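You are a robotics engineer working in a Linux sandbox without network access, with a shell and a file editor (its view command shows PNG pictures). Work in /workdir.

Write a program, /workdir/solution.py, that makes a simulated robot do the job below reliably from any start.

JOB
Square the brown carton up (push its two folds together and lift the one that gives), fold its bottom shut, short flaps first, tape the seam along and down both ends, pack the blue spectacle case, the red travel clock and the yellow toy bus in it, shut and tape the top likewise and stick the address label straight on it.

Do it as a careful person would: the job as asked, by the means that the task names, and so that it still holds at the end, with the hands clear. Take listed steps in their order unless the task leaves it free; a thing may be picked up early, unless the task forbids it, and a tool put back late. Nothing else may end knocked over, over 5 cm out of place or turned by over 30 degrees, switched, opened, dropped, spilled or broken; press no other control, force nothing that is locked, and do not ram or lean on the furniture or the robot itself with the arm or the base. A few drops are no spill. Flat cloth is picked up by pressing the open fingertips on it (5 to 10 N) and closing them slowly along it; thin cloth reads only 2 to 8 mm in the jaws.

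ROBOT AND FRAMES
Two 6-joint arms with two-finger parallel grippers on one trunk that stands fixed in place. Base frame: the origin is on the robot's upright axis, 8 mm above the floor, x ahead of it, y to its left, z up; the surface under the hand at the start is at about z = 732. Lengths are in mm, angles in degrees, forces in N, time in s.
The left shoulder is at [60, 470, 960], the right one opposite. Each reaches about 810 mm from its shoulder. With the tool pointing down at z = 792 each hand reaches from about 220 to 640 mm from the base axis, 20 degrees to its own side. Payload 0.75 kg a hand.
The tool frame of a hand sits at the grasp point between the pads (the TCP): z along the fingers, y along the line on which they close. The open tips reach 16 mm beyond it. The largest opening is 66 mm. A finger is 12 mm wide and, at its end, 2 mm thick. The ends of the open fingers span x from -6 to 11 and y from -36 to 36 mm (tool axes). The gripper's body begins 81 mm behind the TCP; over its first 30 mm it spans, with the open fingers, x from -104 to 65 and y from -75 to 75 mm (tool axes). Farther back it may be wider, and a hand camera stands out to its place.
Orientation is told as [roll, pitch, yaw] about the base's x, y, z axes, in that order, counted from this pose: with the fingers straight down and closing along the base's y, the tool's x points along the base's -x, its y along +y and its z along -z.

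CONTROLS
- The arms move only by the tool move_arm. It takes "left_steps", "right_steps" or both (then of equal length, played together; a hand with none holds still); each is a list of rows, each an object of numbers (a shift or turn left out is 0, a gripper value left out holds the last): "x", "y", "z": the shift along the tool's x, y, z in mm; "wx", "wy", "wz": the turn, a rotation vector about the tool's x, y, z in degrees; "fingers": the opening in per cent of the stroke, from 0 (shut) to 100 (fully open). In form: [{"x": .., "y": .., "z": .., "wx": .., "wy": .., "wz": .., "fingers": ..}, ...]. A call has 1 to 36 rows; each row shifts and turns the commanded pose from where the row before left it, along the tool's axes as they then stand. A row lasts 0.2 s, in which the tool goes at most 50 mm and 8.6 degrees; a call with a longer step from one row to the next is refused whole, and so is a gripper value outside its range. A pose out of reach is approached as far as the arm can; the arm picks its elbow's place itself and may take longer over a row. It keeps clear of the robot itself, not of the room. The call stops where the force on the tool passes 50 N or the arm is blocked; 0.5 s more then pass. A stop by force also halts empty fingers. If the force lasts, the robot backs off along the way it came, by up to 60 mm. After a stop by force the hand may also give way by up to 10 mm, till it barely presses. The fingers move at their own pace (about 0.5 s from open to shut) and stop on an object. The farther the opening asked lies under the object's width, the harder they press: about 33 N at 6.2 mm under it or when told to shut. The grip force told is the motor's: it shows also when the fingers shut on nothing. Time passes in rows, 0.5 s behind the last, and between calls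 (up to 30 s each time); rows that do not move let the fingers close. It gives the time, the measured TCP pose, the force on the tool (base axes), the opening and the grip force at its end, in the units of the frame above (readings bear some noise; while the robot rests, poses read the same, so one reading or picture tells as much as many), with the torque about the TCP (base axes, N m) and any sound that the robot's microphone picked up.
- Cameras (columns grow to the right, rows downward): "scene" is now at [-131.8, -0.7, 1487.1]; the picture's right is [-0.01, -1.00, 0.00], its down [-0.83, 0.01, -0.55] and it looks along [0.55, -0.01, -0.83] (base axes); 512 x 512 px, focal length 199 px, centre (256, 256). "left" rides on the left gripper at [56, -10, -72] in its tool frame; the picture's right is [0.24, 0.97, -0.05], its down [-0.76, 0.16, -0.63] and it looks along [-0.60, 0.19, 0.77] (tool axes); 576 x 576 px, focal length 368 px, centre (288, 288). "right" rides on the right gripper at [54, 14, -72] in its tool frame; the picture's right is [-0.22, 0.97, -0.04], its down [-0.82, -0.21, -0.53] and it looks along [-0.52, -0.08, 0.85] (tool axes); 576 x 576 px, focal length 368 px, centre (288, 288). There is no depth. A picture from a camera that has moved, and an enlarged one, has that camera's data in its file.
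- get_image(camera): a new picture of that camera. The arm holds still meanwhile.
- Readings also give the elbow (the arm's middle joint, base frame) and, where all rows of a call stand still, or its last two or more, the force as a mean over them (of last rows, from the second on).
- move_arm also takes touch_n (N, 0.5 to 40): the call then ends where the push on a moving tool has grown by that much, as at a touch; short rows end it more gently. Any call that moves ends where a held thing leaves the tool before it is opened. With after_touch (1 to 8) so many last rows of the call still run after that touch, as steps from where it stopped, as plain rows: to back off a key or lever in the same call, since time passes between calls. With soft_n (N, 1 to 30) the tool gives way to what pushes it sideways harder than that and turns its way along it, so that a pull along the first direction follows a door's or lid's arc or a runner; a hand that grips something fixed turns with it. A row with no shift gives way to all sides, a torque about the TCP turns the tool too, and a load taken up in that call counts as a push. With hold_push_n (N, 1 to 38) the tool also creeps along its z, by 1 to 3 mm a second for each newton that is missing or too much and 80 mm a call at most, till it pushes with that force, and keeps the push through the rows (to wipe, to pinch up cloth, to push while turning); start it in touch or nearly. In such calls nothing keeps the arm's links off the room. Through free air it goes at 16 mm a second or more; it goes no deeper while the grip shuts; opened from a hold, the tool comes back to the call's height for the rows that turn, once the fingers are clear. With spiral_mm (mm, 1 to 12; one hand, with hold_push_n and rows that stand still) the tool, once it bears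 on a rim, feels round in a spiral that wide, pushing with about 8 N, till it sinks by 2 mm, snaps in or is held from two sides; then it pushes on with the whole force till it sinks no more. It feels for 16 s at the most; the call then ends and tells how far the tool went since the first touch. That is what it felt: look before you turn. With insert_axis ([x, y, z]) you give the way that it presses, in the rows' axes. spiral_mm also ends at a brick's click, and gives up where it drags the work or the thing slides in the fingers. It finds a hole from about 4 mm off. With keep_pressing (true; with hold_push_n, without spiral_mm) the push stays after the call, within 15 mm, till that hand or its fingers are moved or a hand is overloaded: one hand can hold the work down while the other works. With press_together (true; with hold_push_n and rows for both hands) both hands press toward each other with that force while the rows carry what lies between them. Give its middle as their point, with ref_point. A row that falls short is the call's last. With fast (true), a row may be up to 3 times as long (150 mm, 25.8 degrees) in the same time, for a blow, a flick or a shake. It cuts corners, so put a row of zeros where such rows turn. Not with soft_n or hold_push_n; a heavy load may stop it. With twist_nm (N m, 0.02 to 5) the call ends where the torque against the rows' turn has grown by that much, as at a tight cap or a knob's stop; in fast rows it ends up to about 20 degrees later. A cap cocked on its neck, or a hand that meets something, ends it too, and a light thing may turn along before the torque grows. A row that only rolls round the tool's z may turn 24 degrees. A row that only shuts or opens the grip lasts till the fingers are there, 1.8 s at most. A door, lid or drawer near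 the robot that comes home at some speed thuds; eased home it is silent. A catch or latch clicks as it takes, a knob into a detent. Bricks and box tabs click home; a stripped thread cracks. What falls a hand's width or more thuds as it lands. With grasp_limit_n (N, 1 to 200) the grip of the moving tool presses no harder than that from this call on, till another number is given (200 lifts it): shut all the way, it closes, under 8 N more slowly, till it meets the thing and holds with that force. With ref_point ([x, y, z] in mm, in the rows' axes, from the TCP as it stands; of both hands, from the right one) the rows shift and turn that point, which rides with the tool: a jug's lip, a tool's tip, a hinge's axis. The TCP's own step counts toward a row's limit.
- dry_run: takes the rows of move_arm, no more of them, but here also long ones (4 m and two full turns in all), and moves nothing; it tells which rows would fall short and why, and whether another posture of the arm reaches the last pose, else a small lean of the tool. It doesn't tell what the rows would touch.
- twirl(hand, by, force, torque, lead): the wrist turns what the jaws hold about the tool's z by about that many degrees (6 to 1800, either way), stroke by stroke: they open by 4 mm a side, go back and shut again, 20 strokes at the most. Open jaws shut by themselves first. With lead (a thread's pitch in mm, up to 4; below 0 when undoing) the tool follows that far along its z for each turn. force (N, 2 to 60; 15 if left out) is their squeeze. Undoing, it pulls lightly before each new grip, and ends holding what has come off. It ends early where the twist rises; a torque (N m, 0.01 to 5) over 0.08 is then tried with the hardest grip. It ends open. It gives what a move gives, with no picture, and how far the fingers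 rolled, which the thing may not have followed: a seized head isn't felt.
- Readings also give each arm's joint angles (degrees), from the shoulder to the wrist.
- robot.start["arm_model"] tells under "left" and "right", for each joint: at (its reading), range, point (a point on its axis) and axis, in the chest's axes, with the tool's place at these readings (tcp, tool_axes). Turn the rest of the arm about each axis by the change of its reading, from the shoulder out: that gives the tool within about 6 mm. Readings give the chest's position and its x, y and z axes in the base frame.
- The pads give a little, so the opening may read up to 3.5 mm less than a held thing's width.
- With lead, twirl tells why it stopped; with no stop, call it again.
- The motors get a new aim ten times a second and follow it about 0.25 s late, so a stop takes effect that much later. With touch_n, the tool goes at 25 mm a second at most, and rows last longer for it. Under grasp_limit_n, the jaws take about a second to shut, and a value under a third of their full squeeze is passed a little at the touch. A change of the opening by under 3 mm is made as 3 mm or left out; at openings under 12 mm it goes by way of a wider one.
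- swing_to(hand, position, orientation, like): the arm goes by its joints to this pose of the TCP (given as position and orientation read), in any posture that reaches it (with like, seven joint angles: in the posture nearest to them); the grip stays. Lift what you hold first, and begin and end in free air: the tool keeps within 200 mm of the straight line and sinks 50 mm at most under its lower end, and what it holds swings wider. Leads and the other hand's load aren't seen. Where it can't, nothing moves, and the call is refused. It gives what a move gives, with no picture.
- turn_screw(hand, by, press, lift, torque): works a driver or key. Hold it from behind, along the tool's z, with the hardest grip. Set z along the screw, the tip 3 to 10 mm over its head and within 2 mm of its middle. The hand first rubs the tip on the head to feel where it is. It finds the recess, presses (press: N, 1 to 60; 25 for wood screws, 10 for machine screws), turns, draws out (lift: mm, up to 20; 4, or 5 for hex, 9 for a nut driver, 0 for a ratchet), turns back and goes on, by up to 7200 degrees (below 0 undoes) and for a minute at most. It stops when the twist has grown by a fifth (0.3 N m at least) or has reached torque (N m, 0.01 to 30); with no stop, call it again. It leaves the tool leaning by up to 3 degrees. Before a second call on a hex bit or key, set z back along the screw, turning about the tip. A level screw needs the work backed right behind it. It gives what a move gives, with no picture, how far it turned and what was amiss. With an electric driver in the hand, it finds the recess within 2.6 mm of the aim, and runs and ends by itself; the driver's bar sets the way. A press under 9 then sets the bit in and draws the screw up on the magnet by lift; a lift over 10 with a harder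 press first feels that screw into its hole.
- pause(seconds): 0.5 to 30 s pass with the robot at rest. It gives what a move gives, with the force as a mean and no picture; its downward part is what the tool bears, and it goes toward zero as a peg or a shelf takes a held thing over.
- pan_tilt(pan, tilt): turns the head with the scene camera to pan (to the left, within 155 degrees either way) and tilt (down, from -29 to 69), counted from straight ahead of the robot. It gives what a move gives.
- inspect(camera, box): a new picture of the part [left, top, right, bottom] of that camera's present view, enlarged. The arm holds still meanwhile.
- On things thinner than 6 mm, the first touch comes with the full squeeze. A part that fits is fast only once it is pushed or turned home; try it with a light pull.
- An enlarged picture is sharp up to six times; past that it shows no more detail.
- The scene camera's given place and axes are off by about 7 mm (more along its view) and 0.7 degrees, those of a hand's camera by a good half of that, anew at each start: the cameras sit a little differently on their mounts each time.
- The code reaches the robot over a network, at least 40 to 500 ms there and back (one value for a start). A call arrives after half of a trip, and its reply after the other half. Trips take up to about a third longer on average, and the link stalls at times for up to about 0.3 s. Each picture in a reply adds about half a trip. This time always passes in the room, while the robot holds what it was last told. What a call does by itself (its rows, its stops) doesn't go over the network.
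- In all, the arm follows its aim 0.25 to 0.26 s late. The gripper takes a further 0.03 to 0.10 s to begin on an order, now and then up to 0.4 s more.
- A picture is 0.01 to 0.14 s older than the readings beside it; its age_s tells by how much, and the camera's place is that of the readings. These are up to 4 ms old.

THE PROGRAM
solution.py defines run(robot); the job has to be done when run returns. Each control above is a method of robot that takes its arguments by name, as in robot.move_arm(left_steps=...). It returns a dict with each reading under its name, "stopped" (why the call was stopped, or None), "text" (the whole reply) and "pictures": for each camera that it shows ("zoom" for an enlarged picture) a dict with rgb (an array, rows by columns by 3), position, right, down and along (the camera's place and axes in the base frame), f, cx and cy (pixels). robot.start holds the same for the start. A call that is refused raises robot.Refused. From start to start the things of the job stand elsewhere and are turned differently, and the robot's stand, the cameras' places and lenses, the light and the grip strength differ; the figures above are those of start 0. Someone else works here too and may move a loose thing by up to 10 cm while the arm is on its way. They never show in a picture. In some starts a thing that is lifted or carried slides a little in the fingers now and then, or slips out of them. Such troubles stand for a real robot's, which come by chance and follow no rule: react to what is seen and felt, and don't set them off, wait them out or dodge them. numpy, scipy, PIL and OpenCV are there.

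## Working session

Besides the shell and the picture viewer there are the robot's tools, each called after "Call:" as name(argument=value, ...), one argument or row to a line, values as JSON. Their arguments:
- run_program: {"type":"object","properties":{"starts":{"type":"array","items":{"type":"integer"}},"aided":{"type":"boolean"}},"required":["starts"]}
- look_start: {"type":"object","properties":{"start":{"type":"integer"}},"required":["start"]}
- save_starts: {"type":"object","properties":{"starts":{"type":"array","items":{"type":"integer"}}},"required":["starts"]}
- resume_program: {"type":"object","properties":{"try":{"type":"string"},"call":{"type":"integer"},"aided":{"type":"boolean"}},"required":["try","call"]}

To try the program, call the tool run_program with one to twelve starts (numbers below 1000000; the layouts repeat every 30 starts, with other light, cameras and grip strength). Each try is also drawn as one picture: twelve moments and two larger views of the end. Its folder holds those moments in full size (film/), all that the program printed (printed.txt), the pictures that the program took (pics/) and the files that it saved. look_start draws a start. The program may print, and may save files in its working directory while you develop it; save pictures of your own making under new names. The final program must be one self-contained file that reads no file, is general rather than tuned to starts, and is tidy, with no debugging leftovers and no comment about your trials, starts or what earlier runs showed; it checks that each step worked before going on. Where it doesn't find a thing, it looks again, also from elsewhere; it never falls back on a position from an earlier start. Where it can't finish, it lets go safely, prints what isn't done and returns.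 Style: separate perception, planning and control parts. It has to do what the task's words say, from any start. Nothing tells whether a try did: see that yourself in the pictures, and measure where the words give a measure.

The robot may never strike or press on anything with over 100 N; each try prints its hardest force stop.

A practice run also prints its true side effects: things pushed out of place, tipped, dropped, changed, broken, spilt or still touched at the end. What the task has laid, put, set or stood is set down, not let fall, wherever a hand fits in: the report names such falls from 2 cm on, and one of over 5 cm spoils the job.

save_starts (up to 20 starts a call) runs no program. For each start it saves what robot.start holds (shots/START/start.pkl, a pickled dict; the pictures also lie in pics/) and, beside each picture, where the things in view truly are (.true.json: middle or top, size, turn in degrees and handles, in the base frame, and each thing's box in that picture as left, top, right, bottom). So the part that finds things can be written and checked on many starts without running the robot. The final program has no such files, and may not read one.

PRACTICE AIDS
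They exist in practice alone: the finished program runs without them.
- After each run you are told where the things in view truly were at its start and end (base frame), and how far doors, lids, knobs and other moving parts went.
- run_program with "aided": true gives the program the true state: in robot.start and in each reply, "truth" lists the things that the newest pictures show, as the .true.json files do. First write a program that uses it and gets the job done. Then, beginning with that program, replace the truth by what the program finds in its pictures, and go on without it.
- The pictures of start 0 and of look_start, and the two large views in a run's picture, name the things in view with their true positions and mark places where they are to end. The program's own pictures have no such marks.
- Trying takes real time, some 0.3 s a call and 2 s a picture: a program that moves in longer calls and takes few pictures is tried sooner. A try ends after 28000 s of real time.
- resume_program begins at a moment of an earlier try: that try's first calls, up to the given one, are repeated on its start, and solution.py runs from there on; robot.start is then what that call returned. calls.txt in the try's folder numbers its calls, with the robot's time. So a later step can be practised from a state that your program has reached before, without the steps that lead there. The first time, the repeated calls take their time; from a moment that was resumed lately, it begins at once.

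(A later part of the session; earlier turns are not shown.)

```bash
cd /workdir/dev; cat sim.py; cat lib.py | head -40; sed -n 1,75p ../src/f_carton.py
```

```text
"""kinematic dry run on the true layouts: sim.py STEPS STARTS [-v]"""
import sys,time,traceback,types; sys.path.insert(0,'/workdir/dev')
import lib
from lib import *
DB=pickle.load(open('/workdir/dev/db.pkl','rb')); V='-v' in sys.argv
SAID=[]
lib.log=print if V else (lambda *a:SAID.append(' '.join(map(str,a))) if a[0] in os.environ.get('SAY','').split() else None); lib.truth_line=lambda T:''; lib.print=lib.log
Kinematics.lead=lambda s,*a:np.zeros(6)
class Fake:
    class Refused(Exception): pass
    def __init__(s,st):
        s.start=pickle.load(open(f'/workdir/shots/{st}/start.pkl','rb')); s.fresh={}; s.rows=0; s.notes=[]; s.z=DB[st]['z']
        s.q={h:six(s.start[h+'_joint angles']) for h in SIDES}; s.p={h:Kinematics(h).forward(s.q[h]) for h in SIDES}; s.w=dict.fromkeys(SIDES,66.); s.start=s.rep()
    def rep(s):
        r=dict(s.start); r['pictures']=dict.fromkeys(('zoom','scene'),s.start['pictures']['scene']); r['stopped']=None; r['text']='heard: rip\nheard: snap'
        for h in SIDES:
            p=Kinematics(h).forward(s.q[h]); p=p.shifted(UP*max(0,s.z-p.at(TIP)[2]))
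            r[h+'_position']=list(p.p); r[h+'_orientation']=list(Rotation.from_matrix(p.R@TOOL_DOWN).as_euler('xyz',degrees=True)); r[h+'_joint angles']=np.insert(s.q[h],2,0); r[h+'_gripper_width']=s.w[h]
        return r
    def where(s): return '>'.join(f.name for f in traceback.extract_stack() if '_all' in f.filename and f.name not in ('move','attempts'))
    def put(s,h,p,near,jump):
        K=Kinematics(h); q=K.inverse(p,near); s.p[h]=p
        if K.margin(q)<-3: s.notes.append(f'REACH {h} {s.where()}'); lib.log('reach',f0(q))
        elif jump and np.abs(q-s.q[h]).max()>35: s.notes.append(f'JUMP {h} {s.where()}')
        s.q[h]=q
    def swing_to(s,hand,position,orientation,like): s.put(hand,Pose(vec(*position),R_from_rpy(orientation)),six(like),False); return s.rep()
    def move_arm(s,**k):
        n=max(len(k.get(h+'_steps',[])) for h in SIDES); s.rows+=n+4
        for i in range(n):
            hs=[h for h in SIDES if h+'_steps' in k]
            for h in hs:
                r=k[h+'_steps'][i]; s.put(h,s.p[h]@Pose(vec(*[r.get(a,0) for a in 'xyz']),from_rotvec([r.get('w'+a,0) for a in 'xyz'])),s.q[h],True)
                if 'fingers' in r: s.w[h]=r['fingers']*.66
            if s.job.scene.things and i%2==(n-1)%2:
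                for h in hs:
                    o=Kinematics(OTHER[h]); qo=s.q[OTHER[h]]; g=Room(h,s.job.scene.fixtures()+hand_boxes(o.forward(qo))[:4]+o.links(qo),s.w[h]).gaps(s.q[h])
                    if g.min()<2 and not (g.argmin()==2 and 'take_label' in s.where()): s.notes.append(f"HIT {h} {'leaflet feeder label plate baseL baseR rail motor bracket camera upper fore'.split()[g.argmin()]} {s.where()}")
        return s.rep()
    def inspect(s,**k): return {'pictures':s.rep()['pictures']}
    get_image=inspect
    def __getattr__(s,n): return lambda **k:s.rep()
lib._move=Rig.move
for a in sys.argv[3:]:
    if a.endswith('.py'): exec(open(a).read(),vars(lib))
def make(st):
    job=Job(Fake(st)); job.rig.robot.job=job; d=DB[st]; sc=job.scene; z=d['z']
    def survey():
        for n,v in d.items():
            if n.isupper(): k=getattr(lib,n); sc.things[k]=Thing(k,upright(v[0],v[1],z,v[2]),vec(v[3],v[3],v[4]),0)
        sc.carton=Carton.flat(upright(*d['carton'][:2],z,d['carton'][2]))
    def look(guess,**k): sc.carton=guess; return guess
    sc.survey=survey; sc.look_for=lambda k,*a,**kw:sc.things[k]; sc.look_at_carton=look
    c=job.rig.calibration; c.table=z; c.see_fingers=lambda *a:True; c.solve=lambda:None
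    job.rig.turn_head(0,0); survey()
    exec(open('/workdir/dev/stubs.py').read(),{**vars(lib),'job':job,'sc':sc,'lib':lib})
    return job
def one(st):
    SAID.clear(); job=make(st); t=time.time(); names=sys.argv[1].split(','); out=''
    if ':' in names[0]:
        N=[n for n,_ in Job.STEPS]; lo,hi=names[0].split(':'); names=N[N.index(lo) if lo else 0:N.index(hi)+1 if hi else None]
    if names[0]!='get_ready': [job.rig.swing(h,PARKED[h]) for h in SIDES]
    for n in names:
        try: (getattr(job,n) if hasattr(job,n) else lambda:getattr(lib,n)(job))(); lib.log('==',n,f0(job.scene.carton.base.p[:2]),round(job.scene.carton.base.yaw))
        except Trouble as e: out=f'TROUBLE {e} @'+'>'.join(f.name for f in traceback.extract_tb(e.__traceback__)[1:] if f.name!='attempts'); break
    c=job.scene.carton.base
    return f'{st} {time.time()-t:.0f}s sim{job.rig.robot.rows*.2:.0f} {f0([*c.p[:2],c.yaw])} {" ".join(SAID)} {out} '+'; '.join(dict.fromkeys(job.rig.robot.notes))
if __name__=='__main__':
    import multiprocessing as mp
    S=range(30) if sys.argv[2]=='all' else eval(sys.argv[2]+',')
    for r in (map(one,S) if V else mp.Pool(2).imap(one,S)): print(r,flush=True)
"""exec the src modules into the importing namespace"""
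import glob, sys, pickle, json, os
_src=''.join(open(f).read() for f in sorted(glob.glob('/workdir/src/[a-y]_*.py')))
open('/workdir/tmp/_all.py','w').write(_src)
exec(compile(_src,'/workdir/tmp/_all.py','exec'))
from PIL import Image
np.set_printoptions(precision=2,suppress=True,linewidth=200)
def R_from_rpy(rpy): return Rotation.from_euler('xyz', rpy, degrees=True).as_matrix() @ TOOL_DOWN
def six(q7): return np.array(q7, float)[[0, 1, 3, 4, 5, 6]]
def f1(v): return np.round(np.asarray(v, float), 1).tolist()
def montage(ims,cols,path='/workdir/tmp/m.png'):
    h=max(i.shape[0] for i in ims); w=max(i.shape[1] for i in ims); rows=-(-len(ims)//cols)
    m=np.zeros((rows*h,cols*w,3),np.uint8)
    for k,i in enumerate(ims):
        if i.ndim==2: i=np.dstack([i]*3)
        m[k//cols*h:k//cols*h+i.shape[0],k%cols*w:k%cols*w+i.shape[1]]=i
    Image.fromarray(m).save(path)
def load_pic(path,errors=None):
    d=pickle.load(open(path[:-4]+'.pkl','rb')); p=Picture(np.array(Image.open(path[:-4]+'.png')),Pose(*d['cam']),d['f'],d['c'])
    if errors is not None: p=p.corrected(errors)
    p.hidden=np.zeros(p.rgb.shape[:2],bool) if d['hidden'] is None else np.unpackbits(d['hidden']).reshape(p.rgb.shape[:2])>0; p.d=d
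    return p
def f0(v): return np.round(np.asarray(v, float)).astype(int).tolist()
def crop(p,c,half,n=400,im=None):
    u=p.project(c); h=half*p.scale(vec(*c)); M=np.array([[n/2/h,0,n/2-u[0]*n/2/h],[0,n/2/h,n/2-u[1]*n/2/h]]); return cv2.warpAffine(p.rgb if im is None else im,M,(n,n),flags=cv2.INTER_CUBIC)
def layout(s):
    from maps import tr
    T=tr(s%30)
    for f in glob.glob(f'/workdir/runs/047_start{s%30}/p00[6-9]*.pkl'): T.update(pickle.load(open(f,'rb'))['truth'])
    return T
def errors47(s): return np.array(eval([l for l in open(f'/workdir/runs/047_start{s}/log.txt') if l.startswith('[')][-1]))
def draw(im,p,lines,col=(0,255,0),k=1):
    for a,b in zip(p.project(lines.points-lines.along*.3),p.project(lines.points+lines.along*.3)): cv2.line(im,tuple(np.round(((a+.5)*k-.5)*8).astype(int)),tuple(np.round(((b+.5)*k-.5)*8).astype(int)),col,1,cv2.LINE_AA,3)
# ======================================================================================
# Perception: the carton
# ======================================================================================

LENGTH, WIDTH, DEPTH, FLAP, BOARD = 210.0, 140.0, 101.0, 70.0, 3.5
FRONT, RIGHT, BACK, LEFT = range(4)
HALF_WALLS = [vec(LENGTH / 2, 0, DEPTH / 2), vec(WIDTH / 2, 0, DEPTH / 2 - BOARD)] * 2
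END, SIDE = LENGTH / 2 + BOARD, WIDTH / 2 + BOARD
TAPE_WIDTH = 48.0
FLAT = 2.0      # the angle at the folds of a flat carton


class Carton(namedtuple('Carton', 'base lying corner flaps under')):
    """The carton's place and shape.

    `base` is on the table with x along the long walls, from left to right: under the left fold while
    the carton lies, else under its middle. `corner` is the angle between the front and the left wall.
    `flaps` tells how far inward each flap at the free end is bent, `under` the same for the other end."""

    @classmethod
    def flat(cls, base):
        return cls(base, True, FLAT, np.zeros(4), 0.0)

    @classmethod
    def standing(cls, base, under, flaps=0.0):
        return cls(base, False, 90.0, np.zeros(4) + flaps, under)

    @property
    def across(self):
        return vec(cos(self.corner), sin(self.corner), 0)

    @property
    def tube(self):
        """The frame in the middle of the walls: y toward the back wall, z toward the free end."""
        if self.lying:
            fold = self.base @ Pose(BOARD * UP, rot_x(90))
            return Pose(fold.at(LENGTH / 2 * EX + WIDTH / 2 * self.across), fold.R)
        return self.base.shifted((DEPTH / 2 + (BOARD if self.under else FLAP)) * UP)

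    @property
    def rim(self):
        """The frame between the hinges of the long flaps at the free end."""
        return self.tube @ upright(0, 0, DEPTH / 2, 0)

    def wall(self, k):
        """The frame in the middle of a wall's inner face: y inward, z toward the free end."""
        is_long = k in (FRONT, BACK)
        wall = upright(*(-WIDTH / 2 * self.across), 0) if is_long else upright(LENGTH / 2, 0, 0, self.corner)
        return self.tube @ upright(0, 0, 0, 180 * (k in (BACK, LEFT))) @ wall

    def hinge(self, k):
        return self.wall(k) @ upright(0, 0, HALF_WALLS[k][2], 0)

    def panels(self):
        """For each wall: itself, its free flap and its other flap."""
        panels = []
        for k, (angle, half) in enumerate(zip(self.flaps, HALF_WALLS)):
            wall, side = self.wall(k), half[0] - 3
            panels += [Box(wall, -half - BOARD * EY, half),
                       Box(wall @ Pose(half * UP, rot_x(-angle)), vec(-side, -BOARD, 0), vec(side, 0, FLAP)),
                       Box(wall @ Pose(-half * UP, rot_x(self.under)), vec(-side, -BOARD, -FLAP), vec(side, 0, 0))]
        return panels

    def solids(self):
        return [panel.corners() for panel in self.panels()]

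    @property
    def box(self):
        corners = self.base.local(np.vstack(self.solids()))
        return Box(self.base, corners.min(0), corners.max(0))

    @property
    def middle(self):
        return self.tube.p
```

```bash
cd /workdir/dev; cat > ../tmp/t2.py <<'EOF'
import sys; sys.path.insert(0,'/workdir/dev'); sys.argv=['x','x','x']
from sim import *
def one(st):
    job=make(st); sc=job.scene; c=sc.carton; out=[]
    [job.rig.swing(h,PARKED[h]) for h in SIDES]
    real=lib.plan_sliding
    def spy(carton,place,boxes):
        p=real(carton,place,boxes); out.append((carton,place,boxes,list(p.option or {}),sc.edge_distance(carton.base.at([(0,-85,0),(0,0,0),(350,0,0),(350,85,0)])))); return p
    lib.plan_sliding=spy
    try: job.make_room()
    finally: lib.plan_sliding=real
    return st,[(tuple(a.base),tuple(b.base),[(tuple(x.pose),x.low,x.high) for x in bx],h,e) for a,b,bx,h,e in out]
import multiprocessing as mp
R=mp.Pool(2).map(one,range(30)); pickle.dump(R,open('/workdir/tmp/slides.pkl','wb'))
for st,o in R:
    for a,b,_,h,e in o:
        a,b=Pose(*a),Pose(*b); print(st,f0([*a.p[:2],a.yaw]),'left end by',f0(a.local(b.p)[:2]),'right end by',f0(a.local(b.at((350,0,0)))[:2]-(350,0)),h,f0(e))
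EOF
OMP_NUM_THREADS=1 python3 ../tmp/t2.py
```

```text
1 [291, -182, -57] left end by [-31, 30] right end by [-31, 13] ['right'] [51, 124, 307, 321]
2 [395, -80, -78] left end by [1, 5] right end by [1, -7] ['left', 'right'] [24, 109, 119, 204]
3 [362, -175, -87] left end by [-35, 0] right end by [-35, 12] ['right'] [36, 119, 196, 279]
4 [508, 44, -138] left end by [87, -154] right end by [-28, 106] ['left', 'right'] [256, 308, 31, 83]
9 [321, -185, -80] left end by [-24, 3] right end by [-24, 7] ['right'] [32, 110, 245, 323]
10 [436, -71, -109] left end by [-5, -19] right end by [-6, 6] ['left', 'right'] [122, 203, 90, 170]
11 [331, -234, -103] left end by [-70, -27] right end by [-79, 52] ['right'] [23, 108, 93, 178]
13 [401, -138, -104] left end by [-8, -45] right end by [-12, 10] ['right'] [57, 140, 69, 152]
15 [313, -322, -111] left end by [-154, -51] right end by [-177, 74] ['right'] [56, 140, 88, 172]
16 [523, -6, -108] left end by [20, -81] right end by [-8, 56] ['right'] [155, 237, 145, 227]
17 [409, 12, -99] left end by [0, -49] right end by [-5, 5] ['left', 'right'] [114, 199, 175, 259]
18 [395, -125, -96] left end by [-1, -36] right end by [-1, -30] ['left', 'right'] [100, 185, 198, 283]
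19 [427, -8, -78] left end by [-25, 18] right end by [-25, 6] ['left', 'right'] [100, 184, 227, 312]
20 [429, -74, -71] left end by [-4, -30] right end by [-10, 38] ['left', 'right'] [38, 119, 226, 307]
21 [376, -114, -102] left end by [-1, -58] right end by [-10, 18] ['left', 'right'] [139, 224, 233, 318]
22 [453, 69, -97] left end by [16, -52] right end by [0, 53] ['left', 'right'] [207, 290, 203, 285]
23 [528, -54, -124] left end by [71, -58] right end by [-8, 163] ['right'] [210, 282, 101, 174]
24 [520, -107, -121] left end by [46, -89] right end by [-110, 202] ['right'] [136, 214, 77, 156]
25 [342, -58, -101] left end by [-5, 38] right end by [-5, 44] ['left', 'right'] [23, 106, 39, 122]
26 [251, -25, -82] left end by [44, 64] right end by [44, 46] ['left', 'right'] [-60, 24, 73, 157]
27 [376, -75, -86] left end by [-15, 5] right end by [-15, 11] ['left', 'right'] [102, 183, 279, 340]
28 [491, -14, -96] left end by [12, -50] right end by [5, 17] ['left', 'right'] [134, 216, 121, 203]
29 [499, 6, -91] left end by [8, -79] right end by [7, -72] ['left', 'right'] [187, 272, 235, 319]
```

```bash
cd /workdir; cat > tmp/e.py <<'EOF'
import sys; sys.path.insert(0,'/workdir/dev')
from sub import *
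sub('j_','''SHUT_TIP = np.vstack([finger_hull(0, side, 0) for side in (-1, 1)])
''','')
sub('b_','''def hand_solids(''','''SHUT_TIP = np.vstack([finger_hull(0, side, 0) for side in (-1, 1)])


def hand_solids(''')
between('i_','def plan_flat_place','def item_grasp','''def amid(carton):
    """The frame under the middle of the flat carton."""
    return carton.base @ upright((LENGTH + WIDTH) / 2, 0, 0, 0)


def plan_flat_place(scene):
    """Where the flat carton can be opened, as near as may be to where it lies."""
    carton, start = scene.carton, amid(scene.carton)
    points = start.local(carton.outline())

    def slacks(moved, boxes):
        blocks = Blocks(boxes)
        yield Kinematics('left').margin(Kinematics('left').inverse(FOLD_GRIPS['left'][-1].pose(moved))) / 12
        yield scene.edge_distance(moved.base.at([(0, 0, 0), (LENGTH + WIDTH, 0, 0)])).min() / 40 - 1.5
        needed = np.minimum(blocks.gaps(start.at(points)) - 3, 7)
        yield all((blocks.gaps(start.toward(amid(moved), share).at(points)) >= needed - brushing).all()
                  for share, brushing in ((1, 0), (0.5, 10), (0.75, 10), (0.25, 10)))
        opening = plan_opening(moved, boxes)
        yield opening.slack - 0.1
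        yield plan_bending_place(scene, moved, opening.option['right'], boxes).slack

    options = [carton._replace(base=upright(x, y, scene.table, yaw))
               for x, y, yaw in grid(range(300, 460, 20), range(-180, 130, 20), range(-110, -45, 5))]
    options.sort(key=lambda moved: np.dot(start.gap(amid(moved)), (1, 3)))
    return choose_place(scene, [carton] + options, slacks)


def plan_shove(scene, side, frames, force):
    """Goals for shut fingers that come down on the table behind a low edge, push it through some frames and rise.

    The frames lie on the edge, with x pointing into it."""
    def way(axes):
        corners = SHUT_TIP @ axes.T
        foremost = vec(*corners[(corners @ ahead).argmax(), :2], corners[:, 2].min())
        coming, going = ([Goal(Pose(frame.at((-12, 0, height)) - foremost, axes), 0) for height in (35, 0)]
                         for frame in (frames[0], frames[-1]))
        return coming + [Goal(Pose(frame.p - foremost, axes), 0, force * frame.R[:, 0]) for frame in frames] + going[::-1]

    ahead = frames[len(frames) // 2].R[:, 0]
    if scene.edge_distance(np.array([frame.at(-12 * EX) for frame in frames])).min() < 20:
        return Choice(None, 0.0)
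    options = (tool_axes(heading(ahead) + turn, lean, roll)
               for lean, turn, roll in around((20, 8, 32, 43), either_way(80, 40), (90, -90, 0, 180)))
    return Room(side, scene.boxes(), 0).choose(way(axes) for axes in options if np.ptp(SHUT_TIP @ axes[2]) < 3)


def plan_sliding(scene, place):
    """Goals for the hands that take the flat carton by its ends and slide it to a place.

    While the left cannot reach it, the right pushes it that way."""
    def plan(end, offsets, force):
        ways, slack = {}, 1.0
        for side, y in offsets.items():
            edge = upright(-SIDES[side] * (LENGTH + WIDTH) / 2, y, 0, 90 - 90 * SIDES[side])
            choice = plan_shove(scene, side, [start.toward(end, share) @ edge for share in np.linspace(0, 1, 4)], force)
            if not choice:
                return choice
            ways[side], slack = choice.option, min(slack, choice.slack)
        return Choice(ways, slack)

    start = amid(scene.carton)
    both = (plan(amid(place), {'left': y, 'right': y + skew}, 4.0)
            for y, skew in around(either_way(90, 30), either_way(90, 30)) if abs(y + skew) <= 90)
    alone = (plan(start @ upright(-60, -y / 3, 0, 0), {'right': y}, 0.0) for y in either_way(90, 30))
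    best = best_of(both, lambda choice: 1.5 * choice.slack - 0.3) or best_of(alone, lambda choice: choice.slack)
    return best.option or best


DRAG_PUSH = 10.0


def plan_drag(side, start, end, boxes):
    """Poses for a hand that comes down on something, slides it from frame to frame under its fingertips and rises."""
    radial = heading((start.p + end.p) / 2 - Kinematics(side).shoulder)
    spots = [start.p + 30 * UP, *np.linspace(start.p, end.p, 4), end.p + 25 * UP]
    options = (tool_axes(radial - SIDES[side] * turn, lean, roll)
               for lean, turn, roll in around((20, 30, 10, 40, 50), (30, 0, -30), (0, 60, -60)))
    return Room(side, boxes, 0).choose([tip_pose(spot, axes) for spot in spots] for axes in options)


''')
sub('p_','''    def make_room(self):''','''    def feel_table(self, poses):
        """Lower fingertips till they bear on the table; gives by how much it is higher than in some poses."""
        heights = dict.fromkeys(poses, 2.0)
        for _ in range(7):
            self.rig.move(step=5, **{side: Goal(pose.shifted(heights[side] * UP), None, -4 * UP)
                                     for side, pose in poses.items()})
            free = [side for side in poses if self.arms[side].force[2] < 7 and self.arms[side].shortfall[2] > -1]
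            if not free:
                break
            heights.update({side: heights[side] - 1.5 for side in free})
        rises = {side: self.arms[side].pose.p[2] - pose.p[2] for side, pose in poses.items()}
        if max(rises.values()) > 5:
            raise Mishap('a finger came down on the carton')
        return rises

    def slide_flat_carton(self, place):
        """The fingertips keep just above the table, where they would wedge."""
        carton, ways = self.scene.carton, plan_sliding(self.scene, place).needed
        self.travel_both({side: way[0] for side, way in ways.items()})
        self.check_unmoved(self.find_carton(carton, shear=0).base, carton.base)
        table = self.feel_table({side: way[1].pose for side, way in ways.items()})
        log('felt', f1(list(table.values())))
        rises = {side: rise + 1.5 for side, rise in table.items()}
        for index in range(1, len(ways['right']) - 2):
            count = int(max(way[index].pose.gap(way[index + 1].pose)[0] for way in ways.values()) / 10) + 1
            for share in np.arange(1, count + 1) / count:
                goals = {side: way[index].toward(way[index + 1], share) for side, way in ways.items()}
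                self.rig.move(step=5, **{side: goal._replace(pose=goal.pose.shifted(rises[side] * UP))
                                         for side, goal in goals.items()})
                for side, goal in goals.items():
                    arm = self.arms[side]
                    too_high = arm.pose.p[2] - goal.pose.p[2] - table[side] - 1
                    rises[side] -= np.clip(too_high, 0, 3) - (arm.force[2] > 6)
        self.rig.move(step=10, **{side: way[-1] for side, way in ways.items()})
        moved = ways['right'][-1].pose.p - ways['right'][0].pose.p
        self.scene.carton = place if 'left' in ways else carton._replace(base=carton.base.shifted(moved))

    def make_room(self):''')
sub('p_','''                self.drag(plan_sliding(carton, place, self.scene.boxes()).needed)
                self.scene.carton = place
''','''                self.slide_flat_carton(place)
''')
sub('p_','(dragged_at(place).p - dragged_at(carton).p)','(amid(place).p - amid(carton).p)')
EOF
python3 tmp/e.py; cd dev; cat > ../tmp/t2.py <<'EOF'
import sys; sys.path.insert(0,'/workdir/dev'); sys.argv=['x','x','x']
from sim import *
def one(st):
    job=make(st); sc=job.scene; out=[]
    [job.rig.swing(h,PARKED[h]) for h in SIDES]
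    real=lib.plan_sliding
    def spy(scene,place):
        t=time.time(); p=real(scene,place); s=f'{time.time()-t:.1f}s {p.slack:.2f}'
        for h,w in (p.option or {}).items():
            R=w[1].pose.R; lean=np.degrees(np.arccos(-R[2,2])); f=heading(R[:,2]); roll=(Pose(np.zeros(3),tool_axes(f,lean)).inverse()@w[1].pose).yaw
            s+=f' {h[0]} y{scene.carton.base.local(w[2].pose.at(TIP))[1]:.0f} {f0([f,lean,roll])}'
        out.append(s); return p
    lib.plan_sliding=spy
    try: job.make_room()
    except Trouble as e: out.append(repr(e))
    finally: lib.plan_sliding=real
    return st,out+list(dict.fromkeys(job.rig.robot.notes))
import multiprocessing as mp
for st,o in mp.Pool(2).imap(one,range(30)):
    if o: print(st,' | '.join(o))
EOF
OMP_NUM_THREADS=1 python3 ../tmp/t2.py
```

```text
1 0.3s 1.00 l y25 [-59, 32, -90] r y25 [121, 20, -90]
2 0.0s 1.00 l y5 [-79, 20, 90] r y3 [61, 20, 90]
3 0.1s 0.85 l y-25 [-86, 43, 90] r y-35 [94, 8, 90]
4 2.8s 1.00 r y27 [82, 8, 90] | 2.6s 1.00 r y-5 [42, 8, 90] | 2.1s 1.00 r y-5 [42, 8, 90] | 1.7s 1.00 r y-5 [42, 20, 90] | 1.2s 1.00 r y-5 [42, 20, 90] | 0.9s 0.94 r y25 [42, 32, 90] | 0.9s 0.00 | Cramped('there is no room for the hands')
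9 0.1s 0.66 l y3 [-40, 43, -90] r y3 [60, 20, 90]
10 0.0s 0.84 l y3 [-66, 20, 90] r y-5 [74, 20, 90]
11 0.6s 1.00 r y-3 [117, 20, 90] | 0.1s 0.79 l y-28 [-54, 32, -90] r y-32 [126, 20, 90]
13 0.4s 0.88 l y-58 [-58, 20, -90] r y-25 [82, 20, 90]
15 1.0s 0.92 r y31 [149, 20, 90] | 0.9s 0.93 r y1 [149, 32, 90] | 0.8s 0.82 l y-55 [-97, 43, -90] r y-28 [163, 32, 90]
16 0.5s 0.99 l y-62 [-13, 32, 90] r y-64 [87, 20, 90]
17 0.3s 0.92 l y-31 [-13, 20, 90] r y-25 [87, 20, 90]
18 0.1s 0.77 l y3 [-55, 32, -90] r y-27 [45, 20, 90]
19 0.2s 0.73 l y-25 [-79, 20, 90] r y-57 [61, 8, -90]
20 0.5s 0.92 l y5 [-64, 20, 90] r y35 [116, 20, -90]
21 0.1s 0.80 l y-5 [-94, 32, 90] r y-5 [86, 8, 90]
22 0.4s 0.82 l y-32 [-6, 20, 90] r y-34 [94, 20, 90]
23 1.3s 0.90 r y5 [56, 8, 90] | 1.4s 1.00 r y5 [56, 8, 90] | 1.4s 1.00 r y5 [56, 8, 90] | 1.4s 1.00 r y5 [56, 20, 90] | 1.2s 1.00 r y5 [56, 20, 90] | 0.3s 0.75 l y-59 [-65, 20, 90] r y-55 [75, 20, 90] | HIT left feeder make_room>slide_flat_carton
24 0.9s 1.00 r y5 [59, 8, 90] | 1.1s 1.00 r y5 [59, 8, 90] | 1.1s 1.00 r y5 [59, 8, 90] | 1.2s 0.98 r y-5 [59, 20, 90] | 1.1s 1.00 r y-5 [59, 20, 90] | 1.1s 1.00 r y-5 [59, 20, 90] | 1.0s 1.00 r y-5 [59, 20, 90] | 0.9s 0.78 r y-5 [59, 43, 90] | 0.5s 0.00 | Cramped('there is no room for the hands')
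25 0.0s 1.00 l y-5 [-100, 20, -90] r y-5 [80, 20, 90]
26 2.4s 1.00 r y5 [98, 20, 90] | 1.4s 1.00 r y5 [98, 20, 90] | 1.4s 1.00 r y5 [98, 20, 90] | 1.2s 1.00 r y5 [98, 20, 90] | 0.3s 1.00 r y5 [98, 20, 90] | 0.2s 1.00 r y5 [98, 20, 90] | 0.7s 0.00 | Cramped('there is no room for the hands')
27 0.1s 0.65 l y5 [-85, 20, 90] r y-33 [135, 20, 90]
28 0.1s 0.92 l y-35 [-92, 20, -90] r y-35 [88, 20, 90]
29 0.2s 0.67 l y-1 [-10, 20, -90] r y-35 [90, 20, -90]
```

```bash
cd /workdir; wc -l src/*.py; cat src/i_plan_steps.py
```

```text
   164 src/a_geom.py
   180 src/b_robot.py
   178 src/c_picture.py
   179 src/d_match.py
   181 src/e_things.py
   146 src/f_carton.py
   225 src/g_scene.py
   139 src/h_plan.py
   296 src/i_plan_steps.py
   388 src/j_plan_flaps.py
   128 src/k_plan_pack.py
    95 src/l_plan_gun.py
   173 src/m_control.py
   302 src/n_hands.py
   142 src/o_gun.py
   152 src/p_job.py
   237 src/q_job.py
   215 src/r_job.py
    44 src/y_main.py
   104 src/z_dev.py
  3668 total
# ======================================================================================
# Planning: where the hands go in each step
# ======================================================================================

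PARKED = {'left': tip_pose((250, 440, 1030), tool_axes(0, 10)),
          'right': tip_pose((270, -530, 1110), tool_axes(-15, 30))}
# Fingertips (x, y, z, facing, lean, roll) of the left and the right hand as they are shown to the camera.
SHOWN = [((400, 120, 880, 120, 20, 120), (360, -180, 880, 90, 20, 130)),
         ((330, 90, 880, 180, 20, 170), (320, -370, 880, 90, 20, 140)),
         ((300, -80, 880, -90, 40, -130), (300, -480, 880, 60, 40, 130)),
         ((250, 50, 1000, -150, 60, -170), (320, -200, 1000, 120, 20, 150)),
         ((390, 140, 880, -120, 40, -150), (250, -80, 1000, 90, 60, 140)),
         ((240, 190, 1000, -90, 20, -130), (350, -90, 880, 90, 40, 130)),
         ((300, 250, 880, -90, 40, -140), (260, -130, 1000, -120, 20, -120)),
         ((300, -60, 880, -90, 40, -130), (310, -510, 880, -120, 0, -70))]


def choose_place(scene, options, slacks):
    """The first good place for the carton, and the items that have to be put aside for it.

    slacks(place, boxes) yields what has to hold. The first option is where the carton is, for which less will do."""
    def best(places, but):
        slack = least(functools.partial(slacks, boxes=scene.boxes(but)))
        return best_of(places, lambda place: slack(place) / (0.35 if place is options[0] else 0.8))

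    free = best(options, ITEMS)
    if not free:
        return free
    as_it_is = best(options, ())
    if as_it_is.slack < min(free.slack, 0.8):
        in_the_way = [thing for thing in scene.lying(ITEMS)
                      if best([free.option], set(ITEMS) - {thing.kind}).slack < min(free.slack, 1)]
        later = scene.imagined(as_it_is.option)
        if not as_it_is or all(plan_aside(scene, thing) or not plan_item_grasp(later, thing) for thing in in_the_way):
            return free._replace(option=(free.option, [thing.kind for thing in in_the_way]))
    return as_it_is._replace(option=(as_it_is.option, []))


def from_above(pose):
    return [pose.shifted(65 * UP), pose.shifted(30 * UP), pose]


def plan_touch(scene, side, near):
    """A pose with the shut fingers on a free spot of the table."""
    places = scene.places(near, 200, 25)
    places = places[scene.edge_distance(places) > 50]
    room = Room(side, scene.boxes() + [scene.carton.box], 0)
    return room.choose(([tip_pose(place, tool_axes(-45 * SIDES[side], 5))]
                        for place in sorted(places, key=lambda place: norm(place[:2] - near))), 35)


def plan_peek(scene, side, spot):
    """A pose from which a hand's camera sees a spot on the table that is hidden from the head's."""
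    room = Room(side, scene.boxes() + [scene.carton.box, scene.top(-60)])
    axes = (tool_axes(-SIDES[side] * facing, lean) for facing, lean in around((105, 135, 75, 45), (-10, 5, -25)))
    return room.choose(([Pose(spot - each @ IN_SIGHT, each)] for each in axes), 30)


class FoldGrip(namedtuple('FoldGrip', 'side lean roll rise', defaults=[0.0])):
    """The upper edges of the fingertips, set into one of the lying carton's two folds or a little higher."""

    def edge(self, tool):
        return tool.at((8.2 if self.roll else -1.7, 0, TIP[2]))

    def pose(self, carton, back=0.0, up=0.0):
        """The tool's pose at the fold, or back and up from it; never lower than with the fingertips on the table."""
        sign = SIDES[self.side]
        spot = carton.tube.at(-sign * (LENGTH * EX + WIDTH * carton.across) / 2) + carton.base.R @ (-sign * back, 0, up)
        spot[2] = max(spot[2], carton.base.p[2] + 10 * sin(self.lean)) + self.rise
        straightened = np.interp(carton.corner, (HALF_OPEN, PAST_SQUARE), (0, 17 * (sign < 0)))
        axes = tool_axes(carton.base.yaw + 90 - 90 * sign, self.lean - straightened, self.roll)
        return Pose(spot - self.edge(Pose(np.zeros(3), axes)), axes)


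FOLD_GRIPS = {'left': [FoldGrip('left', lean, 0) for lean in (27, 25, 30)],
              'right': [FoldGrip('right', 20, 180), FoldGrip('right', 28, 0), FoldGrip('right', 15, 180)]}
FOLD_WIDTHS = {'left': 14, 'right': 44}
BACKSTOP = FoldGrip('left', 40, 0, 6)
HALF_OPEN, PAST_SQUARE, OVERBENT = 60.0, 91.0, 135.0


def plan_opening(carton, boxes):
    """How each hand takes its fold of the lying carton."""
    shapes = [carton._replace(corner=corner) for corner in (carton.corner, 35, HALF_OPEN)]
    grips, slack = {}, 1.0
    for side, options in FOLD_GRIPS.items():
        room = Room(side, boxes, FOLD_WIDTHS[side])
        choice = best_of(options, lambda grip: room.slack([grip.pose(carton, 10), *map(grip.pose, shapes)]))
        if not choice:
            return choice
        grips[side], slack = choice.option, min(slack, choice.slack)
    return Choice(grips, min(slack, Blocks([ROBOT_PLATE]).gaps(shapes[1].outline()).min() / 20 - 0.4))


@functools.lru_cache(maxsize=None)
def sites(table):
    """Places for the standing carton within reach of both hands, the best first."""
    near = around(either_way(75, 15), either_way(80, 20), either_way(15, 5))
    far = around(either_way(80, 20), (0, -110, 110, -140, 150, 190, 230), (0, -15, -30, -45))
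    return [upright(395 + x, y - 90, table, yaw - 44) for x, y, yaw in near + far]


def plan_lift_by_flap(carton, site, boxes):
    """Poses in which the right hand nears the carton's upper or back flap, pinches it, lifts it and stands it on a site."""
    def way(turn, tilt, roll):
        def pinch(shape, tilt=0):
            hinge = shape.hinge(BACK)
            return tip_pose(hinge.at((0, -2 - tilt / 4, 26)), hinge.R @ rot_x(tilt) @ tool_axes(0, 0, roll) @ rot_y(turn))

        grasp, down = pinch(carton, tilt), pinch(carton._replace(base=site, lying=False))
        return [grasp.shifted(carton.tube.R @ (0, 0, 60)), grasp, pinch(carton, min(tilt, 10)).shifted(lift * UP),
                down.shifted(36 * UP), down]

    tilts, lift = ((25, 35), 130) if carton.lying else ((0,), 36)
    return Room('right', boxes, 50).choose(way(*values) for values in around(either_way(45, 15), tilts, (0, 180)))


def plan_bending_place(scene, carton, right, boxes):
    """The carton moved to where there is room to bend it past square and to pick it up."""
    rooms = {side: Room(side, boxes, FOLD_WIDTHS[side]) for side in SIDES}
    site = upright(385, -125, scene.table, -42)

    def slacks(moved):
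        shapes = [moved._replace(corner=corner) for corner in (HALF_OPEN, PAST_SQUARE, OVERBENT)]
        yield rooms['left'].slack([BACKSTOP.pose(moved)])
        yield scene.edge_distance(moved.middle) / 50 - 1.2
        yield rooms['left'].blocks.gaps(np.vstack([shape.outline() for shape in shapes])).min() / 12
        yield rooms['right'].slack([right.pose(shape) for shape in shapes])
        yield plan_lift_by_flap(shapes[1], site, boxes).slack

    return best_of((carton._replace(base=carton.base @ upright(x, y, 0, turn)) for x, y, turn in
                    around((0, 30, 60, 90), either_way(25, 25), either_way(12, 12))), least(slacks))


def amid(carton):
    """The frame under the middle of the flat carton."""
    return carton.base @ upright((LENGTH + WIDTH) / 2, 0, 0, 0)


def plan_flat_place(scene):
    """Where the flat carton can be opened, as near as may be to where it lies."""
    carton, start = scene.carton, amid(scene.carton)
    points = start.local(carton.outline())

    def slacks(moved, boxes):
        blocks = Blocks(boxes)
        yield Kinematics('left').margin(Kinematics('left').inverse(FOLD_GRIPS['left'][-1].pose(moved))) / 12
        yield scene.edge_distance(moved.base.at([(0, 0, 0), (LENGTH + WIDTH, 0, 0)])).min() / 40 - 1.5
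        needed = np.minimum(blocks.gaps(start.at(points)) - 3, 7)
        yield all((blocks.gaps(start.toward(amid(moved), share).at(points)) >= needed - brushing).all()
                  for share, brushing in ((1, 0), (0.5, 10), (0.75, 10), (0.25, 10)))
        opening = plan_opening(moved, boxes)
        yield opening.slack - 0.1
        yield plan_bending_place(scene, moved, opening.option['right'], boxes).slack

    options = [carton._replace(base=upright(x, y, scene.table, yaw))
               for x, y, yaw in grid(range(300, 460, 20), range(-180, 130, 20), range(-110, -45, 5))]
    options.sort(key=lambda moved: np.dot(start.gap(amid(moved)), (1, 3)))
    return choose_place(scene, [carton] + options, slacks)


def plan_shove(scene, side, frames, force):
    """Goals for shut fingers that come down on the table behind a low edge, push it through some frames and rise.

    The frames lie on the edge, with x pointing into it."""
    def way(axes):
        corners = SHUT_TIP @ axes.T
        foremost = vec(*corners[(corners @ ahead).argmax(), :2], corners[:, 2].min())
        coming, going = ([Goal(Pose(frame.at((-12, 0, height)) - foremost, axes), 0) for height in (35, 0)]
                         for frame in (frames[0], frames[-1]))
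        return coming + [Goal(Pose(frame.p - foremost, axes), 0, force * frame.R[:, 0]) for frame in frames] + going[::-1]

    ahead = frames[len(frames) // 2].R[:, 0]
    if scene.edge_distance(np.array([frame.at(-12 * EX) for frame in frames])).min() < 20:
        return Choice(None, 0.0)
    options = (tool_axes(heading(ahead) + turn, lean, roll)
               for lean, turn, roll in around((20, 8, 32, 43), either_way(80, 40), (90, -90, 0, 180)))
    return Room(side, scene.boxes(), 0).choose(way(axes) for axes in options if np.ptp(SHUT_TIP @ axes[2]) < 3)


def plan_sliding(scene, place):
    """Goals for the hands that take the flat carton by its ends and slide it to a place.

    While the left cannot reach it, the right pushes it that way."""
    def plan(end, offsets, force):
        ways, slack = {}, 1.0
        for side, y in offsets.items():
            edge = upright(-SIDES[side] * (LENGTH + WIDTH) / 2, y, 0, 90 - 90 * SIDES[side])
            choice = plan_shove(scene, side, [start.toward(end, share) @ edge for share in np.linspace(0, 1, 4)], force)
            if not choice:
                return choice
            ways[side], slack = choice.option, min(slack, choice.slack)
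        return Choice(ways, slack)

    start = amid(scene.carton)
    both = (plan(amid(place), {'left': y, 'right': y + skew}, 4.0)
            for y, skew in around(either_way(90, 30), either_way(90, 30)) if abs(y + skew) <= 90)
    alone = (plan(start @ upright(-60, -y / 3, 0, 0), {'right': y}, 0.0) for y in either_way(90, 30))
    best = best_of(both, lambda choice: 1.5 * choice.slack - 0.3) or best_of(alone, lambda choice: choice.slack)
    return best.option or best


DRAG_PUSH = 10.0


def plan_drag(side, start, end, boxes):
    """Poses for a hand that comes down on something, slides it from frame to frame under its fingertips and rises."""
    radial = heading((start.p + end.p) / 2 - Kinematics(side).shoulder)
    spots = [start.p + 30 * UP, *np.linspace(start.p, end.p, 4), end.p + 25 * UP]
    options = (tool_axes(radial - SIDES[side] * turn, lean, roll)
               for lean, turn, roll in around((20, 30, 10, 40, 50), (30, 0, -30), (0, 60, -60)))
    return Room(side, boxes, 0).choose([tip_pose(spot, axes) for spot in spots] for axes in options)


def item_grasp(thing, lean, cant=0.0):
    """The tool's pose, in an item's frame, that takes it across its width."""
    axes = rot_x(cant) @ tool_axes(0, lean)
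    height = max({CASE: 12.0, BUS: 20.0, CLOCK: 6.0}[thing.kind], 3 + 35 * abs(sin(cant)) + 5 * abs(sin(lean)))
    return tip_pose(height * UP + 9 * axes[:, 2] * (1, 1, 0), axes)


def room_for_item(scene, thing):
    return Room('left', scene.boxes(but=[thing.kind]) + [scene.carton.box, scene.top(12)])


def is_under_label(scene, thing):
    return scene.overhang.distance(thing.outline() + 60 * UP).min() < 2


def plan_item_grasp(scene, thing):
    """Any grasp, in the item's frame, with which the left hand can pick it up."""
    if is_under_label(scene, thing):
        return Choice(None, 0.0)
    room = room_for_item(scene, thing)
    grasps = (thing.pose.inverse() @ alike.pose @ item_grasp(thing, *tilt)
              for tilt in around(either_way(40, 10), either_way(10, 10)) for alike in thing.turns())
    return best_of(grasps, lambda grasp: room.slack(from_above(thing.pose @ grasp), 6))


def resting_slacks(scene, thing, gap):
    """What has to hold for a thing to lie on the table, apart from the rest and in view."""
    blocks, points = Blocks(scene.boxes(but=[thing.key]) + [scene.carton.box]), thing.outline()
    yield scene.edge_distance(points).min() / 30 - 0.5
    yield blocks.gaps(points).min() / gap - 0.6
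    yield blocks.hide(EYE, points).mean() < 0.2


def plan_aside(scene, thing, then=None):
    """A grasp for the left hand, and a place for the item that is away from the work and free, also in a later scene."""
    grasp = plan_item_grasp(scene, thing)
    if not grasp:
        return grasp
    room, later = room_for_item(scene, thing), room_for_item(then or scene, thing)

    def slacks(moved):
        yield from resting_slacks(scene, moved, 25)
        yield room.slack(from_above(moved.pose @ grasp.option))
        yield max(later.slack(from_above(alike.pose @ item_grasp(thing, 25))) for alike in moved.turns())

    places = sorted(scene.places((380, 300), 200, 25), key=lambda place: norm(place[:2] - (360, 330)))
    moved = best_of((thing._replace(pose=upright(*place, thing.pose.yaw + turn))
                     for place in places for turn in either_way(75, 25)), least(slacks))
    return moved and Choice((grasp.option, moved.option.pose), min(grasp.slack, moved.slack))


def plan_shift(scene, thing, slacks):
    """Where a thing can be slid straight to, such that what slacks(moved) yields holds."""
    blocks, points = Blocks(scene.boxes(but=[thing.key]) + [scene.carton.box]), thing.outline()
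    needed = np.minimum(blocks.gaps(points) - 2, 10)

    def all_slacks(moved):
        shift = moved.pose.p - thing.pose.p
        yield from resting_slacks(scene, moved, 15)
        yield all((blocks.gaps(points + share * shift) >= needed).all() for share in (0.2, 0.4, 0.6, 0.8))
        yield from slacks(moved)

    return best_of((thing._replace(pose=thing.pose.shifted(rot_z(way) @ EX * far))
                    for far in (60, 100, 140, 190) for way in range(0, 360, 20)), least(all_slacks))


def plan_pull(scene, thing, side='left', graspable=None):
    """Where a thing that cannot be picked up is to be slid under a hand's fingertips, and the poses for that."""
    def dragging(moved):
        return plan_drag(side, top, top.shifted(moved.pose.p - thing.pose.p), boxes)

    def slacks(moved):
        yield dragging(moved).slack
        short = thing._replace(pose=moved.pose.shifted(12 * unit(thing.pose.p - moved.pose.p)))
        yield graspable(short) if graspable else plan_item_grasp(scene, short).slack

    boxes, part = scene.boxes(but=[thing.key]) + [scene.carton.box], thing.boxes()[0]
    top = part.pose @ upright(*(part.low + part.high)[:2] / 2, part.high[2], 0)
    plan = plan_shift(scene, thing, slacks)
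    return plan and plan._replace(option=(plan.option, dragging(plan.option).option))
```

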